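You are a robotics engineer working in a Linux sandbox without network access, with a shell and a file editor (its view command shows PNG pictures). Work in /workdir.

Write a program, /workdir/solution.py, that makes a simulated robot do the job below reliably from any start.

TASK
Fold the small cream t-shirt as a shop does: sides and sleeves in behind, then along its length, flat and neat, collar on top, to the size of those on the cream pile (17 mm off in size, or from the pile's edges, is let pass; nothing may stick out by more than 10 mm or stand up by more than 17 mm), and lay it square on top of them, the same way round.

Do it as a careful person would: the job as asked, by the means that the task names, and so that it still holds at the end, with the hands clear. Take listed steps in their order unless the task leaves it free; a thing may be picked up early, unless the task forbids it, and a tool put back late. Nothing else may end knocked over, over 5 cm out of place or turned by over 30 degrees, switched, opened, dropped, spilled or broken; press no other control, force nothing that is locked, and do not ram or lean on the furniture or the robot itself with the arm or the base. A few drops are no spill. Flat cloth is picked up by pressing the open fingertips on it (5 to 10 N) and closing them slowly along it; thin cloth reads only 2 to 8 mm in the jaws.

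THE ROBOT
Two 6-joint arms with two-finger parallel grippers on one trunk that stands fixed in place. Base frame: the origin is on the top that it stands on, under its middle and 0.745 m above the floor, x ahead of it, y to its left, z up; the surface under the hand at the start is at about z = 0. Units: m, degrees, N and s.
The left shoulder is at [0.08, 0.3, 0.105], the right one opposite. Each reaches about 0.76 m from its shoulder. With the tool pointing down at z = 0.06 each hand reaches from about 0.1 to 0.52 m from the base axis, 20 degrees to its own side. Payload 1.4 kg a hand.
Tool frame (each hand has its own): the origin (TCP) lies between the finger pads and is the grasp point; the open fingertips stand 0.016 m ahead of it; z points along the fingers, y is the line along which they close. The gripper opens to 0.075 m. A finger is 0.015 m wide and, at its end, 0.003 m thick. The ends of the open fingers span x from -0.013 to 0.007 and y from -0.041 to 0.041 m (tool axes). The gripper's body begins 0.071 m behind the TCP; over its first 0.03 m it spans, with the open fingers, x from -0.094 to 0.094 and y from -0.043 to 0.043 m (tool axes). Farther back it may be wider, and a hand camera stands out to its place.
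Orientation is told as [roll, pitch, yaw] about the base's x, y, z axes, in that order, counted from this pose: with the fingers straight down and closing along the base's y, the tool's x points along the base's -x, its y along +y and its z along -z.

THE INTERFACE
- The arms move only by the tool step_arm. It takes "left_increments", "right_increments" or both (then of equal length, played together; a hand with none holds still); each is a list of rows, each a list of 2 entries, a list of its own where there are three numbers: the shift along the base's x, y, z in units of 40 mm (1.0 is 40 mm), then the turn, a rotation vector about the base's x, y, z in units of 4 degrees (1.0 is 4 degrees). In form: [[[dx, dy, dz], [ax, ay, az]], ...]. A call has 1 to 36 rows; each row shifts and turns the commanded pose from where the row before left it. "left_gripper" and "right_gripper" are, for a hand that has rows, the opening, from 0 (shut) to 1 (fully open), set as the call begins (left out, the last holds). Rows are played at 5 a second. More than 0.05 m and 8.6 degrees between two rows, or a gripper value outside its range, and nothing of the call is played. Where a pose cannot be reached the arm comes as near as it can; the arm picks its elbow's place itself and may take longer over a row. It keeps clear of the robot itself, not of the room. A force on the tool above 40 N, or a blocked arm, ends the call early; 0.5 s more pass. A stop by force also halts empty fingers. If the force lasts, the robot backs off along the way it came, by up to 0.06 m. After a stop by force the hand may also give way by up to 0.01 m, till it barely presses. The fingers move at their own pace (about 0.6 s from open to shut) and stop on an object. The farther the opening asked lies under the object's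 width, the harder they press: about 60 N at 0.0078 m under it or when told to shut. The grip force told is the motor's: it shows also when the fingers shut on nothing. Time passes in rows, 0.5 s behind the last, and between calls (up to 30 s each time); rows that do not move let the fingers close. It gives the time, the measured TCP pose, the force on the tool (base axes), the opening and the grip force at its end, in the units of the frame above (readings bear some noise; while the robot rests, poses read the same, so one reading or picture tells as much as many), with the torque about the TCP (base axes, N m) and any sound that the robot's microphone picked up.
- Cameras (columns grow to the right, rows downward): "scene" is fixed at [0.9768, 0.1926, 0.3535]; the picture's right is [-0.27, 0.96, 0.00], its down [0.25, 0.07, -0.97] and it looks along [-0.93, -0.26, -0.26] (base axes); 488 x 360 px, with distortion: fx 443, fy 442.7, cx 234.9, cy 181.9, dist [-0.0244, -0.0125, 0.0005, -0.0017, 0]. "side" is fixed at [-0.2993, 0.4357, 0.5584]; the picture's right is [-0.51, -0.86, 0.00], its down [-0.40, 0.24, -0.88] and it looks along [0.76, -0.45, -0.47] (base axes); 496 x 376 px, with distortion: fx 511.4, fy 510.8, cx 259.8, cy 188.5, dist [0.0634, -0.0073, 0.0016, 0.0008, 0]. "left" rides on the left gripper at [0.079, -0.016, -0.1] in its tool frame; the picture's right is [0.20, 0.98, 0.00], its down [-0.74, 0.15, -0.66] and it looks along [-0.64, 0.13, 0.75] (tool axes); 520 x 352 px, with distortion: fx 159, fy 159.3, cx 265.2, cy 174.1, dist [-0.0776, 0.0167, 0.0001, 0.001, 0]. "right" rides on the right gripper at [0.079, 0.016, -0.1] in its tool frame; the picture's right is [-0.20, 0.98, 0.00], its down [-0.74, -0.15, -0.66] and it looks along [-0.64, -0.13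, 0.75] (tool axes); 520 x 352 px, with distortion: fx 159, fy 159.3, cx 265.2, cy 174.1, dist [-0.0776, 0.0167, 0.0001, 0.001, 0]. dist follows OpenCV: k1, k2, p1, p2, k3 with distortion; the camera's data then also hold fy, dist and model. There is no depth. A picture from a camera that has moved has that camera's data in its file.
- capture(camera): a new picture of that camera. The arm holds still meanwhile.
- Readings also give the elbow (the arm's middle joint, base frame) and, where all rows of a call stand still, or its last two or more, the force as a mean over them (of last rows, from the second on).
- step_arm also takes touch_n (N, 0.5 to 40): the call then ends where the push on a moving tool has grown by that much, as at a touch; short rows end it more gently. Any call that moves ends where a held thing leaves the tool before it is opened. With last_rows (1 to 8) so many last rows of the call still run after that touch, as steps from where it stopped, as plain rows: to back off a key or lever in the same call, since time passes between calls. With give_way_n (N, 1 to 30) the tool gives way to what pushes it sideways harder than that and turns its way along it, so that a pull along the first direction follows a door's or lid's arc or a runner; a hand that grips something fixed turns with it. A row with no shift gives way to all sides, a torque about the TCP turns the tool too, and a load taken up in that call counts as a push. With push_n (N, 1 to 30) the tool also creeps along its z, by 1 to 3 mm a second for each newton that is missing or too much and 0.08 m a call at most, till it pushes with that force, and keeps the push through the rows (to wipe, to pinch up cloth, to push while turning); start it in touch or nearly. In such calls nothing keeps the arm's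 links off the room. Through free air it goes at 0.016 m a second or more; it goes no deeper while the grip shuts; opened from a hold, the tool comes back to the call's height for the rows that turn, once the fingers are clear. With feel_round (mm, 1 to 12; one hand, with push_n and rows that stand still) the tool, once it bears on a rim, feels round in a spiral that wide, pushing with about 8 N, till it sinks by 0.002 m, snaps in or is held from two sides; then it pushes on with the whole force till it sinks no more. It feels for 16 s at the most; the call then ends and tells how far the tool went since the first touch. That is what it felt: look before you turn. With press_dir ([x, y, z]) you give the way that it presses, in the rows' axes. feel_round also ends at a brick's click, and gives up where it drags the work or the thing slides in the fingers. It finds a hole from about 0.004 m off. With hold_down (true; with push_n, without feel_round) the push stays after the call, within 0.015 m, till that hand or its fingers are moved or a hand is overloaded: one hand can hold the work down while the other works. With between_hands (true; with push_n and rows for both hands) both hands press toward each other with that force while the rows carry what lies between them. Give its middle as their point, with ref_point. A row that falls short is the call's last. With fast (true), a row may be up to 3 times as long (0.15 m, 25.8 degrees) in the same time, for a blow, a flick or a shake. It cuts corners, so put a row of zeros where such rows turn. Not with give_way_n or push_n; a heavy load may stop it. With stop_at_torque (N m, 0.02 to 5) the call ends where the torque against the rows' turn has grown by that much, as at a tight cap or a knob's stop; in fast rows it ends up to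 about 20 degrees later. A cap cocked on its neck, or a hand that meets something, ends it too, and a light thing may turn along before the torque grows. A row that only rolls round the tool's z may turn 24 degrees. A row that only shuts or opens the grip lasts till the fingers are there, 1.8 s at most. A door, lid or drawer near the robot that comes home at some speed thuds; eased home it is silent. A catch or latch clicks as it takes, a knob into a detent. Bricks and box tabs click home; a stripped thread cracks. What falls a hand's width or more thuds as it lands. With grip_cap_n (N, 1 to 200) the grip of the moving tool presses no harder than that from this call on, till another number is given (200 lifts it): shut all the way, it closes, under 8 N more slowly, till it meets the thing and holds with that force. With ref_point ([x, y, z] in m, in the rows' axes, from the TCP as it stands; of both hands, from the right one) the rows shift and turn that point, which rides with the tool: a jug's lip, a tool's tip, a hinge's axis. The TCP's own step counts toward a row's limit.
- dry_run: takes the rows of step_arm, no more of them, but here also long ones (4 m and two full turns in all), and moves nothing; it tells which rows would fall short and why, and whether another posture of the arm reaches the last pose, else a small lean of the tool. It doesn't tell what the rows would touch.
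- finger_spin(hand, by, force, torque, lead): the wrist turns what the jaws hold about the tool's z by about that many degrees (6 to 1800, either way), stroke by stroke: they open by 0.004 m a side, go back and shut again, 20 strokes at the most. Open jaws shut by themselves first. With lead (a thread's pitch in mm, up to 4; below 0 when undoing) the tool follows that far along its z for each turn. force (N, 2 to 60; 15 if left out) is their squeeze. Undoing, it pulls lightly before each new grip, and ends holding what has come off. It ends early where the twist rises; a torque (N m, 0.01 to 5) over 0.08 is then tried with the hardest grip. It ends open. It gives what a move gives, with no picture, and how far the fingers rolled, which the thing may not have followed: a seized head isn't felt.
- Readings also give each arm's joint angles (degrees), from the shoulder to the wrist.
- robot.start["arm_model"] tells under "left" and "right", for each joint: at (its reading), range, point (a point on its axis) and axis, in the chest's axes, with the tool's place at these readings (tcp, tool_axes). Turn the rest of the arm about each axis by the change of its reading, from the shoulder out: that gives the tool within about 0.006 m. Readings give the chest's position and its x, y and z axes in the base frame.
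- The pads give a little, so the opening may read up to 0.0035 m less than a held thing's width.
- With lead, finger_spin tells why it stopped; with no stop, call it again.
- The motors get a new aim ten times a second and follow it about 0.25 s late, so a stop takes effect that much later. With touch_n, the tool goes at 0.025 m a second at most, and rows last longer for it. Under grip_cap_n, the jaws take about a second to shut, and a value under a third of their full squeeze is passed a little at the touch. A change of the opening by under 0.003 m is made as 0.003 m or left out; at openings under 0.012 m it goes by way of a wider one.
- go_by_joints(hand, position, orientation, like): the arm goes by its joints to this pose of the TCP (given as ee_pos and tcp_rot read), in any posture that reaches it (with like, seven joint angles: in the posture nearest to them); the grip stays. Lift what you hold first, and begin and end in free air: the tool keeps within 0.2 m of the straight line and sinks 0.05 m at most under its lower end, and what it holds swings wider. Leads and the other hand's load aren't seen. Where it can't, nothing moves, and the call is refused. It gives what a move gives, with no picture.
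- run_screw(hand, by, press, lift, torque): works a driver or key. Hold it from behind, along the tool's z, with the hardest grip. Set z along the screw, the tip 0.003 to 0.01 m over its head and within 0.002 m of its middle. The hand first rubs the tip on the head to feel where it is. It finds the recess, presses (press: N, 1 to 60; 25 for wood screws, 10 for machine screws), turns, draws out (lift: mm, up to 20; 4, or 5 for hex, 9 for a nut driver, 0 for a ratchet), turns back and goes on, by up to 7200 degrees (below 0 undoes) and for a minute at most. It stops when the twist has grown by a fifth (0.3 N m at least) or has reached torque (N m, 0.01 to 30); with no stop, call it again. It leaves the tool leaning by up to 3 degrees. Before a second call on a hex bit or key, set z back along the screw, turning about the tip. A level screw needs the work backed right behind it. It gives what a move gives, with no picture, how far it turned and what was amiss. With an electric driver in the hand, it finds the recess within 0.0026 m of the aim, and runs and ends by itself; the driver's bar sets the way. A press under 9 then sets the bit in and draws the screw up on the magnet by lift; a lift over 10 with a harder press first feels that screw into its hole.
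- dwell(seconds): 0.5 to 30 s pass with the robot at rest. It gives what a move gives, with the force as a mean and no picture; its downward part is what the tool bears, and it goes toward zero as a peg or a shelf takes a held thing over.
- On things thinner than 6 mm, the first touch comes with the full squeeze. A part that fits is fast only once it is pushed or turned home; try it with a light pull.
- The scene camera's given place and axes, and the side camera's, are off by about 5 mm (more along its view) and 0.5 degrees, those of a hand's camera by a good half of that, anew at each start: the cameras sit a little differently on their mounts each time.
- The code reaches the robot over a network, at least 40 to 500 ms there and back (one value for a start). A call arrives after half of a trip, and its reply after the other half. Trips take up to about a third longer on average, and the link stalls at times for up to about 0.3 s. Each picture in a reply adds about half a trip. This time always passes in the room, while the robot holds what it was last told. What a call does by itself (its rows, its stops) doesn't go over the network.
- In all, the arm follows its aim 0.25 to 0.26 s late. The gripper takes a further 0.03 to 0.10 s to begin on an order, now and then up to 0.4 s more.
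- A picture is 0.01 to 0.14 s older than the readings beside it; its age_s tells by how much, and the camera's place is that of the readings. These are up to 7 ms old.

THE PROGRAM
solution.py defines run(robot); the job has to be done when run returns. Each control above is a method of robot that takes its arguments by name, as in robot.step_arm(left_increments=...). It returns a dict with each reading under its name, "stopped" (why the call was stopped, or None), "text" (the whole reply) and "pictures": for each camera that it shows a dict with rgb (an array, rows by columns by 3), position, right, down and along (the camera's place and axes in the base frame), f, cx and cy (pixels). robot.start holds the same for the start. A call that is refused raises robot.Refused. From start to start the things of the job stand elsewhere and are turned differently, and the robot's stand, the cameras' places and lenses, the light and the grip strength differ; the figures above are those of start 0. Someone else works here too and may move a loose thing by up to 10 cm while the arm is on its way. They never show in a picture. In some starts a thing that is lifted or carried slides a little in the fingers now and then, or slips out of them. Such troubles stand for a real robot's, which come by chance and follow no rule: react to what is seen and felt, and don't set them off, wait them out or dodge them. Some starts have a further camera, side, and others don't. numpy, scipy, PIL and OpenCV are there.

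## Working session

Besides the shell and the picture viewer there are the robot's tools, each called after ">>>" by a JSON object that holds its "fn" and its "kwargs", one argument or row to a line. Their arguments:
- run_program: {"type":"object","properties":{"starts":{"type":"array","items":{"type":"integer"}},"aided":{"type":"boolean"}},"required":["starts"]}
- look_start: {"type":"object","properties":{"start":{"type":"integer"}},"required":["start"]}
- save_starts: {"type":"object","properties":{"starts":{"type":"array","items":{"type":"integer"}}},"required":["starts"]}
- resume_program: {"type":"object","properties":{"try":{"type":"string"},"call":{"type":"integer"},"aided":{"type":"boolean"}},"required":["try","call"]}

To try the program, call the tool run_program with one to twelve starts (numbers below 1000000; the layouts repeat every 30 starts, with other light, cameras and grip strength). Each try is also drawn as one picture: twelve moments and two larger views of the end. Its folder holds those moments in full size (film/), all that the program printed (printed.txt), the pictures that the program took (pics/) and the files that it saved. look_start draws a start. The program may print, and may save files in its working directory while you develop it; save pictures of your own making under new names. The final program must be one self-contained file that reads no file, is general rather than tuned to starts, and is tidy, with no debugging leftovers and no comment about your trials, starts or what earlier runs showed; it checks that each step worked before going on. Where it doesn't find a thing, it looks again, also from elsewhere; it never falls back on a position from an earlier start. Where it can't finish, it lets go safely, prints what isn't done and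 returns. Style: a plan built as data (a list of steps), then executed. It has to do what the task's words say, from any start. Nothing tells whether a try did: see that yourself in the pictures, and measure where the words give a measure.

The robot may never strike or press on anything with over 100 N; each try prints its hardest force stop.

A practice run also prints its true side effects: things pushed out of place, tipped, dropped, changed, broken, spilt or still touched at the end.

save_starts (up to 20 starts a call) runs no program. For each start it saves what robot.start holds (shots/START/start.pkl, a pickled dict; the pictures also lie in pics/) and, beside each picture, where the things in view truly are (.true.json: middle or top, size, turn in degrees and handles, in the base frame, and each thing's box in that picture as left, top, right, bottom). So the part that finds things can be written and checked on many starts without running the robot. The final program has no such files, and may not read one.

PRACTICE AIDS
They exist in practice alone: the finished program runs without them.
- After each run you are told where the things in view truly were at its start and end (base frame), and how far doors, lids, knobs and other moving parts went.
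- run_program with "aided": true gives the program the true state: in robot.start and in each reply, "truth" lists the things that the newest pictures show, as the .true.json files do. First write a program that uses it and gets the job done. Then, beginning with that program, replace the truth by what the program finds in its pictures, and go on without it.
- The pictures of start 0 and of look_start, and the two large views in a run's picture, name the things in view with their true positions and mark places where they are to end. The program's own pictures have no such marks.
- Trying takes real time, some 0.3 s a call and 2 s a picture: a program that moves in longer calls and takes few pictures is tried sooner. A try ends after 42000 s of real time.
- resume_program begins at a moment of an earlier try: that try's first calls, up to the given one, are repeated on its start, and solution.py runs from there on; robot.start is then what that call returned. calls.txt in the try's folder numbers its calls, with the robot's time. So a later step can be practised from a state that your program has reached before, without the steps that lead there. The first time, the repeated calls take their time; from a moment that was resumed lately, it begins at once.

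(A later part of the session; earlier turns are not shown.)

```bash
cd /workdir && cat src/p3.py; cat src/dev.py; cat src/vary.py; cat build.sh; ls runs/008*
```

```text
# -------------------------------------------------------------------- motion

class Rig:
    """Moves the arms along joint paths, always onward from where they are read to be."""

    TRAIL = np.radians([0.3, 0.8, 0.95, 0.75, 0.6, 0.55])
    ROW_TIME, MOST_ROWS = 0.2, 36

    def __init__(self, robot):
        self.robot = robot
        self.arms = [Arm(robot.start, side) for side in SIDES]
        self.trailing = np.zeros((2, 6))
        self.read(robot.start)
        self.mounts, self.lens_shifts = {}, {side: [] for side in SIDES}
        for side, (tcp, tool) in zip(SIDES, self.poses):
            picture = robot.start["pictures"].get(side) or robot.capture(camera=side)["pictures"][side]
            axes = np.column_stack([picture[name] for name in ("right", "down", "along")])
            self.mounts[side] = tool.T @ (picture["position"] - tcp), tool.T @ axes

    def read(self, reply):
        self.reply = reply
        self.poses = [(np.array(reply[side + "_ee_pos"]),
                       Rotation.from_euler("xyz", reply[side + "_tcp_rot"], degrees=True).as_matrix() @ TOOL_DOWN)
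                      for side in SIDES]
        self.q = np.array([arm.angles_for(*pose, np.radians(reply[side + "_joint angles"])[Arm.JOINTS])
                           for side, arm, pose in zip(SIDES, self.arms, self.poses)])
        self.gaps = np.array([reply[side + "_finger_gap"] for side in SIDES])

    def play(self, rows, opening=None, **options):
        """Play {side: rows of (shift in m, turn in rad)}; opening is the gap in m. False if it was cut short."""
        for first in range(0, len(next(iter(rows.values()))), self.MOST_ROWS):
            call = dict(options)
            for side, steps in rows.items():
                scaled = np.asarray(steps)[first:first + self.MOST_ROWS] / [[0.04], [np.radians(4)]]
                call[side + "_increments"] = scaled.tolist()
                if opening is not None:
                    call[side + "_gripper"] = min(1.0, opening / FULL_GAP)
            self.read(self.robot.step_arm(**call))
            if self.reply["stopped"] or "short" in self.reply["text"]:
                return False
        return True

    def hold(self, count, sides=SIDES, **options):
        return self.play({side: np.zeros((count, 2, 3)) for side in sides}, **options)

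    def rise(self, height, sides=SIDES):
        """Straight up, which also takes back the depth that a push has left in the command."""
        before = self.q
        self.play({side: [[height / 3 * UP, np.zeros(3)]] * 3 for side in sides})
        self.trailing = np.where(np.abs(self.q - before) > 0.002, np.sign(self.q - before), self.trailing)

    def follow(self, path, speed=0.2, settle=0, **options):
        """Go through the postures of path, easing in and out and leading each joint by its friction."""
        path = np.concatenate([[self.q], path])
        tcps = np.stack([arm.chain(path[:, k])[0] for k, arm in enumerate(self.arms)], 1)
        times = np.maximum(np.linalg.norm(np.diff(tcps, axis=0), axis=-1).max(1) / speed,
                           np.abs(np.diff(path, axis=0)).max((1, 2)) / 0.45)
        times = np.r_[0, np.cumsum(times + 1e-3)]
        pace = np.convolve(np.ones(int(np.ceil(times[-1] / self.ROW_TIME))), [1, 1])
        moments = np.r_[0, np.cumsum(pace) / pace.sum() * times[-1], [times[-1]] * settle]
        postures = np.apply_along_axis(lambda angles: np.interp(moments, times, angles), 0, path)
        commands = [postures[0] + self.TRAIL * self.trailing]
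        for posture, change in zip(postures[1:], np.diff(postures, axis=0)):
            self.trailing = np.clip(self.trailing + change / 0.002, -1, 1)
            commands.append(posture + self.TRAIL * self.trailing)
        rows = {}
        for k, (side, arm) in enumerate(zip(SIDES, self.arms)):
            tcp, tool = arm.chain(np.array(commands)[:, k])[:2]
            rows[side] = np.stack([np.diff(tcp, axis=0), turn_between(tool[:-1], tool[1:])], 1)
        return self.play(rows, **options)

    def view(self, side):
        k = SIDES.index(side)
        picture = self.robot.capture(camera=side)["pictures"][side]
        offset, axes = self.mounts[side]
        tool = np.column_stack([picture[name] for name in ("right", "down", "along")]) @ axes.T
        tool = Rotation.from_matrix(tool).as_matrix()
        tcp = picture["position"] - tool @ offset
        view = View(picture, side, self.arms[k].angles_for(tcp, tool, self.q[k]), tcp, tool, self.gaps[k])
        shift = view.lens_shift() if view.gap > 0.02 else None
        if shift is not None:
            self.lens_shifts[side].append(shift)
        if self.lens_shifts[side]:
            view.read_place += tool @ np.median(self.lens_shifts[side], 0)
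        view.obstacles = self.arms[1 - k].balls(self.arms[1 - k].chain(self.q[1 - k]))
        return view


# ----------------------------------------------------------------------- job

class Job:
    """The steps of the job."""

    PINCH_GAP, PRESS = 0.045, 7.0
    SIDE_GRIPS = (0.04, 0.405)
    HALF_WIDTHS = (0.096, 0.088)
    SIDE_LIFTS = (0.17, 0.115)
    SIDE_LEAN = 30
    CROSS_LINE, CROSS_INSET, CROSS_GAP = 0.226, 0.02, 0.05

    def __init__(self, robot):
        self.rig = Rig(robot)
        self.world = World(self.rig.arms)
        self.planner = Planner(self.rig.arms)
        self.shirt, self.pile = self.world.shirt, self.world.pile

    def tips(self):
        """Where the fingertips truly are."""
        chains = [arm.chain(q) for arm, q in zip(self.planner.true_arms, self.rig.q)]
        return np.array([tcp + tool @ FINGERTIP for tcp, tool, _, _ in chains])

    def travel(self, posture, **options):
        """Through free air to a posture, with a wider berth each time that the way is cut short."""
        for wariness in (0.0, 0.015, 0.03):
            self.planner.wariness = wariness
            arrived = self.rig.follow(self.planner.transit(self.rig.q, posture), speed=0.22, settle=1, **options)
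            self.planner.wariness = 0.0
            if arrived:
                return

    def fit(self, views, things):
        shares = [self.world.observe(view, things) for view in views]
        self.planner.true_arms = [self.world.true_arm(side) for side in SIDES]
        return np.array(shares)

    def look(self, things):
        return self.fit([self.rig.view(side) for side in SIDES], things)

    def look_from(self, goals):
        self.travel(self.planner.best([goals])[0][0], opening=FULL_GAP)
        return [self.rig.view(side) for side in SIDES]

    def survey(self):
        views = []
        for left, right in ((0.3, -0.08), (0.08, -0.3)):
            views += self.look_from({side: look_goal(np.array([0.34, y, 0.0]), 0.33, TOOL_X)
                                     for side, y in zip(SIDES, (left, right))})
        pose, _ = search(self.shirt, views)
        self.world.forget(self.world.slots[self.shirt][:3], pose, Shirt.SPREAD[:3])
        self.fit(views, [self.shirt])
        pose, _ = search(self.pile, views, self.shirt.on_print(Shirt.PRINT))
        self.world.forget(self.world.slots[self.pile][:3], pose, Pile.SPREAD[:3])
        self.keep_clear_of_pile()
        near, far = SIDES[::1 if pose[1] > 0 else -1]
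        views = self.look_from({near: look_goal(self.pile.lay([0, 0], 0.0), 0.27, self.pile.across),
                                far: look_goal(self.shirt.lay(Shirt.PRINT, 0.0), 0.22, self.shirt.across)})
        self.fit(views, [self.shirt, self.pile])
        self.shirt.print_image = self.shirt.print_in(views[SIDES.index(far)])

    def keep_clear_of_pile(self):
        """The pile is an obstacle, and the room is not taken to go on much beyond it."""
        reach = self.pile.outline()[:, 1]
        self.planner.pile = self.pile
        self.planner.bounds = [min(-0.43, reach.min() - 0.04), max(0.43, reach.max() + 0.04)]

    def pinch(self, grips, onward, posture, opening, least):
        """Pinch up the cloth where grips() says: {side: (place, ridge, outward)}."""
        def plan(height, guess):
            spots = grips()
            down = {side: grip_goal(place + height * UP, ridge, outward, slack=0.0007, level=0.015, square=0.12)
                    for side, (place, ridge, outward) in spots.items()}
            return self.planner.solve([down] + onward(spots), guess)[0]

        posture = plan(0.05, posture)
        self.travel(posture[0], opening=opening)
        self.look([self.shirt])
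        for height in (0.025, 0.008):
            posture = plan(height, posture)
            self.rig.follow(posture[:1], speed=0.06, settle=1)
            self.look([self.shirt])
        for _ in range(3):
            misses = self.tips() - [grips()[side][0] for side in SIDES]
            if max(abs(miss @ grips()[side][2]) for side, miss in zip(SIDES, misses)) < 0.002:
                break
            self.rig.follow([plan(0.025, posture)[0], plan(0.008, posture)[0]], speed=0.06, settle=1)
            self.look([self.shirt])
        self.rig.hold(8, push_n=self.PRESS, press_dir=[0, 0, -1])
        self.look([self.shirt])
        places = self.tips()
        self.rig.hold(6, push_n=self.PRESS, press_dir=[0, 0, -1], opening=0.0)
        self.rig.rise(0.03)
        return places, posture

    def fold_side(self, next_to_pile):
        shirt = self.shirt
        toward = np.sign(self.pile.values[1])
        side = int(np.sign(shirt.across[1]) * toward * (1 if next_to_pile else -1))
        ridge_height = self.PINCH_GAP / 2 - 0.003
        flat = np.array([[side * width, along] for width, along in zip(self.HALF_WIDTHS, self.SIDE_GRIPS)])

        def grips(hands):
            return {hand: (place, shirt.along, side * shirt.across) for hand, place in zip(hands, shirt.warp(flat, 0.003))}

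        def goals(spots, hands, lift, shift=(0.0, 0.0), height=0.0, **options):
            return {hand: grip_goal(spots[hand][0] + lift * top * (UP - spots[hand][2]) + move + height * UP,
                                    *spots[hand][1:], **options)
                    for hand, top, move in zip(hands, self.SIDE_LIFTS, shift)}

        def drag(spots, hands):
            """How far each hand draws the shirt, to bring it to the middle of the table."""
            if not next_to_pile:
                return np.zeros((2, 3))
            places = np.array([spots[hand][0] for hand in hands])
            edge = min(0.075, np.abs(self.pile.outline()[:, 1]).min() - 0.07)
            distance = max(0.0, edge - toward * places[:, 1].mean())
            swing = np.clip(-np.arctan(shirt.along[1] / shirt.along[0]), -distance, distance) * 0.7
            return distance * side * shirt.across + swing * np.cross(UP, places - places.mean(0))

        def onward(spots, hands):
            shift = drag(spots, hands)
            return [goals(spots, hands, 0.5, slack=0.008), goals(spots, hands, 1.0, slack=0.004),
                    goals(spots, hands, 0.55, slack=0.004), goals(spots, hands, 0.15, slack=0.003, lean=self.SIDE_LEAN / 2),
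                    goals(spots, hands, 0.0, shift, 0.012, lean=self.SIDE_LEAN)]

        choices = [(hands, *self.planner.best([goals(grips(hands), hands, 0.0, level=0.015, square=0.12)]
                                              + onward(grips(hands), hands))) for hands in (SIDES, SIDES[::-1])]
        hands, posture, _ = min(choices, key=lambda choice: choice[2])
        places, posture = self.pinch(lambda: grips(hands), lambda spots: onward(spots, hands), posture, self.PINCH_GAP, 0.002)
        spots = {hand: (place * [1, 1, 0] + 0.003 * UP, shirt.along, side * shirt.across) for hand, place in zip(SIDES, places)}
        posture[0] = self.rig.q
        posture = self.planner.solve([{}] + onward(spots, hands), posture, fixed=[0], span=[0, 1, 1, 1, 1, 1])[0]
        self.rig.follow(posture[1:3], speed=0.12, settle=1)
        self.rig.follow(posture[3:], speed=0.1)
        before = shirt.own(places)
        self.let_go(side * shirt.across)
        self.note_fold(side, before, places, spots, drag(spots, hands), hands, ridge_height)

    def note_fold(self, side, flat, places, spots, shift, hands, ridge_height):
        """Tell the estimate what the fold should have done, then look at what it did."""
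        shirt, world = self.shirt, self.world
        ends = np.array([spots[hand][0] + move for hand, move in zip(hands, shift)]) + ridge_height * side * shirt.across
        flat = flat[[SIDES.index(hand) for hand in hands]]
        way, own_way = ends[1] - ends[0], flat[1] - flat[0]
        angle = np.arctan2(way[1], way[0]) - np.arctan2(own_way[0], own_way[1])
        origin = ends[0] - shirt.lay(flat[0], 0.0, (0.0, 0.0, angle))
        slots = world.slots[shirt]
        world.forget(slots[:7], [*origin[:2], angle, 0, 0, 0, 0.003 * (len(shirt.folded) + 1)],
                     [0.015, 0.015, 0.04, 0.006, 0.015, 0.04, 0.003])
        line = np.polyfit(flat[:, 1], side * flat[:, 0], 1)
        shirt.folded.append(side)
        world.forget(slots[Shirt.EDGE[side]], [*np.polyval(line, [0, Shirt.LENGTH]), 0.0], [0.008, 0.008, 0.005])
        for other in shirt.folded[:-1]:
            world.forget(slots[Shirt.EDGE[other]], shirt.values[Shirt.EDGE[other]], [0.008, 0.008, 0.005])
        shirt.retrace()
        self.look_over_shirt()

    def look_over_shirt(self):
        shirt = self.shirt
        sign = np.sign(shirt.across[1])
        views = self.look_from({side: look_goal(shirt.lay([way * sign * 0.07, 0.22], 0.0), 0.27, shirt.along)
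                                for side, way in zip(SIDES, (1, -1))})
        return self.fit(views, [shirt])

    def let_go(self, outward):
        """Open a little and draw the fingers off the fold, outward and up."""
        self.rig.hold(3, opening=0.028)
        tips, chains = self.tips(), [arm.chain(q) for arm, q in zip(self.planner.true_arms, self.rig.q)]
        waypoints = [{side: Goal(FINGERTIP, tip - back * chain[1][:, 2] + rise * UP + 0.008 * outward, 0.004,
                                 [(TOOL_Z, axis, chain[1][:, 2] @ axis, 0.15) for axis in np.eye(3)]
                                 + [(TOOL_Y, chain[1][:, 0], 0.0, 0.1)])
                      for side, tip, chain in zip(SIDES, tips, chains)} for back, rise in ((0.03, 0.004), (0.04, 0.04))]
        self.rig.follow(self.planner.solve(waypoints, np.array([self.rig.q] * 2))[0], speed=0.08)

    def cross_grips(self):
        """The two places to pinch for the fold along the length."""
        shirt = self.shirt
        middle = lambda along: shirt.warp([(shirt.edge(1, along) - shirt.edge(-1, along)) / 2, along], 0.008)
        way = unit(middle(Shirt.LENGTH - 0.02) - middle(0.02))
        half = (shirt.edge(1, self.CROSS_LINE) + shirt.edge(-1, self.CROSS_LINE)) / 2 - self.CROSS_INSET
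        ridge = np.cross(UP, way) * np.sign(way[0])
        return {side: (middle(self.CROSS_LINE) + sign * half * ridge, ridge, way) for side, sign in zip(SIDES, (1, -1))}

    def carry_and_lay(self, spots):
        """Waypoints from the pinch on the table to the folded edge of the pile."""
        pile = self.pile
        (first, ridge, way), second = spots["left"], spots["right"][0]
        start, half = (first + second) / 2 * [1, 1, 0], np.linalg.norm(first - second) / 2
        pile_ridge = pile.across * np.sign(pile.across @ ridge)
        ridge_height = self.CROSS_GAP / 2 - 0.003
        hang = self.CROSS_LINE + 0.01 - ridge_height
        end = pile.lay([0, Pile.LENGTH / 2 - ridge_height], pile.top)

        def pair(middle, share, **options):
            line, outward = unit(ridge + share * (pile_ridge - ridge)), unit(way + share * (pile.along - way))
            return {side: grip_goal(middle + sign * half * line, line, outward, **options) for side, sign in zip(SIDES, (1, -1))}

        over = end - (hang + 0.01) * pile.along + (hang + 0.015) * UP
        wide = np.array([0.03, 0.03, 0.006])
        return [pair(start + 0.12 * UP, 0, slack=0.008), pair(start + (hang + 0.02) * UP, 0, slack=wide),
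                pair((start + over) / 2 * [1, 1, 0] + over[2] * UP + 0.005 * UP, 0.5, slack=wide), pair(over, 1, slack=0.005),
                pair(end - (hang - 0.04) * pile.along + (hang - 0.02) * UP, 1, slack=0.004),
                pair(end - 0.11 * pile.along + 0.11 * UP, 1, slack=0.004),
                pair(end - 0.04 * pile.along + 0.045 * UP, 1, slack=0.003), pair(end + 0.02 * UP, 1, lean=25)]

    def cross_plan(self):
        spots = self.cross_grips()
        down = {side: grip_goal(*spot, level=0.015, square=0.12) for side, spot in spots.items()}
        return self.planner.best([down] + self.carry_and_lay(spots), span=True)[0]

    def check_pile(self):
        """Look at the pile from the very postures in which the shirt will be laid on it."""
        posture = self.cross_plan()
        for index in (5, 6):
            self.travel(posture[index], opening=FULL_GAP)
            self.look([self.pile])
        self.keep_clear_of_pile()

    def fold_onto_pile(self):
        places, posture = self.pinch(self.cross_grips, self.carry_and_lay, self.cross_plan(), self.CROSS_GAP, 0.004)
        spots = {side: (place, *self.cross_grips()[side][1:]) for side, place in zip(SIDES, places)}
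        posture[0] = self.rig.q
        posture = self.planner.solve([{}] + self.carry_and_lay(spots), posture, fixed=[0], span=[0] + [1] * 8)[0]
        self.rig.follow(posture[1:3], speed=0.1, settle=1)
        self.rig.follow(posture[3:5], speed=0.1, settle=3)
        self.rig.follow(posture[5:], speed=0.08)
        self.let_go(self.pile.along)

    def inspect(self):
        near, far = SIDES[::1 if self.pile.values[1] > 0 else -1]
        self.look_from({near: look_goal(self.pile.lay([0, 0], 0.0), 0.27, self.pile.across),
                        far: look_goal(self.pile.lay([0, 0], 0.0) * [1, 0, 0], 0.2, TOOL_Y)})


PLAN = [
    ("find the shirt and the pile", Job.survey, {}),
    ("fold the side next to the pile in behind", Job.fold_side, {"next_to_pile": True}),
    ("fold the other side in behind", Job.fold_side, {"next_to_pile": False}),
    ("look at the pile again", Job.check_pile, {}),
    ("fold the shirt along its length on to the pile", Job.fold_onto_pile, {}),
    ("check the result", Job.inspect, {}),
]


def run(robot):
    job = Job(robot)
    for index, (name, step, arguments) in enumerate(PLAN):
        step(job, **arguments)


# ================= development only
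import os, pickle, time, traceback
np.set_printoptions(precision=1, suppress=True, linewidth=220)
START = int(os.getcwd().split('start')[-1].split('_')[0]) if 'start' in os.getcwd() else -1
_f = open('log.txt', 'w'); _t0 = time.time(); _J = []; _n = [0]; _views = []
def log(*a): print(*a, file=_f, flush=True)
def _wrap(cls, name, before=None, after=None):
    orig = getattr(cls, name)
    def f(self, *a, **k):
        if before: before(self, *a, **k)
        r = orig(self, *a, **k)
        if after: after(self, r, *a, **k)
        return r
    setattr(cls, name, f); return f
def _snap(tag, cams=('scene', 'side')):
    rig = _J[0].rig
    for c in cams:
        try: r = rig.robot.capture(camera=c)
        except Exception: continue
        _n[0] += 1; cv2.imwrite('s%03d_%s_%s.jpg' % (_n[0], tag, c), r['pictures'][c]['rgb'][:, :, ::-1], [1, 93])
        for t in r.get('truth', []):
            if 'small' in t['name'] and c == cams[-1]: log('   truth', tag, {k: v for k, v in t.items() if k not in ('name', 'box')})
def _play(rig, ok, rows, **k):
    r = rig.reply; j = _J[0]
    log('t%.1f w%.0f n%d' % (r['t'], time.time() - _t0, len(next(iter(rows.values())))), k or '', 'tips', *(j.tips() * 1e3), 'gap', rig.gaps * 1e3, 'F', *[r[s + '_contact_force'] for s in SIDES], '' if ok else 'CUT ' + r['text'][-260:].replace('\n', '/'))
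_wrap(Rig, 'play', after=_play)
def _follow(rig, ok, path, **k):
    j = _J[0]; want = np.array([(lambda c: c[0] + c[1] @ FINGERTIP)(a.chain(q)) for a, q in zip(j.planner.true_arms, path[-1])])
    log('      miss', *((j.tips() - want) * 1e3), 'dq', np.degrees(np.abs(rig.q - path[-1]).max(1)))
    if rig.gaps.max() < 0.015: _snap('held')
_wrap(Rig, 'follow', after=_follow)
def _overlay(W, v, things, z=2):
    im = v.lens['rgb']; im = np.clip(im * (235 / np.percentile(im, 97)), 0, 255).astype(np.uint8)[:, :, ::-1]; im = cv2.resize(im, None, fx=z, fy=z, interpolation=cv2.INTER_CUBIC)
    for t in things:
        seen = W.edges(v, t, np.arange(-2, 2.1))[3]
        for p, s in zip(v.project(t.outline()), seen): cv2.circle(im, tuple(np.round((p + .5) * z - .5).astype(int).tolist()), 2, (0, 200, 0) if s else (0, 0, 255), -1)
        for p in t.marks(v)[1]: cv2.circle(im, tuple(np.round((p + .5) * z - .5).astype(int).tolist()), 3, (255, 255, 0), 1)
    return im
def _obs(W, shares, v, things, **k):
    _n[0] += 1; cv2.imwrite('s%03d_fit_%s.jpg' % (_n[0], v.side), _overlay(W, v, things), [1, 85])
    rot, sh = W.correction(v.side, v.q); tip = rot @ (v.tcp + v.tool @ FINGERTIP) + sh; s = W.shirt.values
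    log('   fit%d' % _n[0], v.side[0], np.array(shares) * 100, 'tip own', W.shirt.own(tip) * 1e3, 'z%.1f' % (tip[2] * 1e3), 'marks', len(W.shirt.marks(v)[0]), 'shirt', s[:3] * [1e3, 1e3, 57.3], s[3:] * 1e3 if W.shirt.folded else '', 'pile', W.pile.values * [1e3, 1e3, 57.3, 1e3])
    _views.append(dict(n=_n[0], pic=v.lens, side=v.side, q=v.q, tcp=v.tcp, tool=v.tool, gap=v.gap, place=v.place, axes=v.axes, read_place=v.read_place, obstacles=v.obstacles, shirt=s.copy(), folded=list(W.shirt.folded), pile=W.pile.values.copy()))
_wrap(World, 'observe', after=_obs)
_wrap(Job, '__init__', after=lambda j, r, robot: _J.append(j))
_wrap(Job, 'let_go', after=lambda j, r, *a, **k: _snap('gone'))
def _inspect(j, r, **k): _snap('end', ('left', 'right', 'scene', 'side'))
def _step(name, fn):
    def f(job, **k):
        log('==', name); r = fn(job, **k)
        if fn.__name__ == 'inspect': _inspect(job, r)
        elif fn.__name__ == 'fold_side': _snap('fold')
        return r
    return f
PLAN[:] = [(n, _step(n, f), a) for n, f, a in PLAN]
_run = run
def run(robot):
    for k, v in VARY.get(START, {}).items(): setattr(Job, k, v)
    log('start', START, VARY.get(START))
    for t in robot.start.get('truth', []):
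        if 'shirt' in t['name']: log('   truth', {k: v for k, v in t.items() if k in ('centre', 'yaw', 'neck', 'own_corners')})
    try: _run(robot)
    except Exception: log(traceback.format_exc()); print(traceback.format_exc()[-400:])
    pickle.dump(dict(views=_views, start={k: v for k, v in robot.start.items() if k != 'pictures'}), open('views.pkl', 'wb'))
VARY = {}
#!/bin/bash
cd /workdir/src
if [ "$1" = final ]; then cat p1.py p2.py p3.py > ../solution.py; else cat p1.py p2.py p3.py dev.py vary.py > ../solution.py; fi
python -c "import ast;ast.parse(open('/workdir/solution.py').read())"
runs/008_start1:
calls.txt
film
film.png
log.txt
pics
printed.txt
s001_fit_left.jpg
s002_fit_right.jpg
s003_fit_left.jpg
s004_fit_right.jpg
s005_fit_left.jpg
s006_fit_right.jpg
s007_fit_left.jpg
s008_fit_right.jpg
s009_fit_left.jpg
s010_fit_right.jpg
s011_fit_left.jpg
s012_fit_right.jpg
s013_fit_left.jpg
s014_fit_right.jpg
s015_fit_left.jpg
s016_fit_right.jpg
s017_fit_left.jpg
s018_fit_right.jpg
s019_fit_left.jpg
s020_fit_right.jpg
s021_held_scene.jpg
s022_held_side.jpg
s023_held_scene.jpg
s024_held_side.jpg
s025_gone_scene.jpg
s026_gone_side.jpg
s027_fit_left.jpg
s028_fit_right.jpg
s029_fold_scene.jpg
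s030_fold_side.jpg
s031_fit_left.jpg
s032_fit_right.jpg
s033_fit_left.jpg
s034_fit_right.jpg
s035_fit_left.jpg
s036_fit_right.jpg
s037_fit_left.jpg
s038_fit_right.jpg
s039_held_scene.jpg
s040_held_side.jpg
s041_held_scene.jpg
s042_held_side.jpg
s043_gone_scene.jpg
s044_gone_side.jpg
s045_fit_left.jpg
s046_fit_right.jpg
s047_fold_scene.jpg
s048_fold_side.jpg
s049_fit_left.jpg
s050_fit_right.jpg
s051_fit_left.jpg
s052_fit_right.jpg
s053_fit_left.jpg
s054_fit_right.jpg
s055_fit_left.jpg
s056_fit_right.jpg
s057_fit_left.jpg
s058_fit_right.jpg
s059_fit_left.jpg
s060_fit_right.jpg
s061_held_scene.jpg
s062_held_side.jpg
s063_held_scene.jpg
s064_held_side.jpg
s065_held_scene.jpg
s066_held_side.jpg
s067_gone_scene.jpg
s068_gone_side.jpg
s069_end_left.jpg
s070_end_right.jpg
s071_end_scene.jpg
s072_end_side.jpg
solution.py
views.pkl

runs/008_start20:
calls.txt
film
film.png
log.txt
pics
printed.txt
s001_fit_left.jpg
s002_fit_right.jpg
s003_fit_left.jpg
s004_fit_right.jpg
s005_fit_left.jpg
s006_fit_right.jpg
solution.py
views.pkl

runs/008_start9:
calls.txt
film
film.png
log.txt
pics
printed.txt
s001_fit_left.jpg
s002_fit_right.jpg
s003_fit_left.jpg
s004_fit_right.jpg
s005_fit_left.jpg
s006_fit_right.jpg
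s007_fit_left.jpg
s008_fit_right.jpg
s009_fit_left.jpg
s010_fit_right.jpg
s011_fit_left.jpg
s012_fit_right.jpg
s013_fit_left.jpg
s014_fit_right.jpg
s015_held_scene.jpg
s016_held_side.jpg
s017_held_scene.jpg
s018_held_side.jpg
s019_gone_scene.jpg
s020_gone_side.jpg
s021_fit_left.jpg
s022_fit_right.jpg
s023_fold_scene.jpg
s024_fold_side.jpg
s025_fit_left.jpg
s026_fit_right.jpg
s027_fit_left.jpg
s028_fit_right.jpg
s029_fit_left.jpg
s030_fit_right.jpg
s031_fit_left.jpg
s032_fit_right.jpg
s033_held_scene.jpg
s034_held_side.jpg
s035_held_scene.jpg
s036_held_side.jpg
s037_gone_scene.jpg
s038_gone_side.jpg
s039_fit_left.jpg
s040_fit_right.jpg
s041_fold_scene.jpg
s042_fold_side.jpg
s043_fit_left.jpg
s044_fit_right.jpg
s045_fit_left.jpg
s046_fit_right.jpg
s047_fit_left.jpg
s048_fit_right.jpg
s049_fit_left.jpg
s050_fit_right.jpg
s051_fit_left.jpg
s052_fit_right.jpg
s053_fit_left.jpg
s054_fit_right.jpg
s055_held_scene.jpg
s056_held_side.jpg
s057_held_scene.jpg
s058_held_side.jpg
s059_held_scene.jpg
s060_held_side.jpg
s061_gone_scene.jpg
s062_gone_side.jpg
s063_end_left.jpg
s064_end_right.jpg
s065_end_scene.jpg
s066_end_side.jpg
solution.py
views.pkl
```

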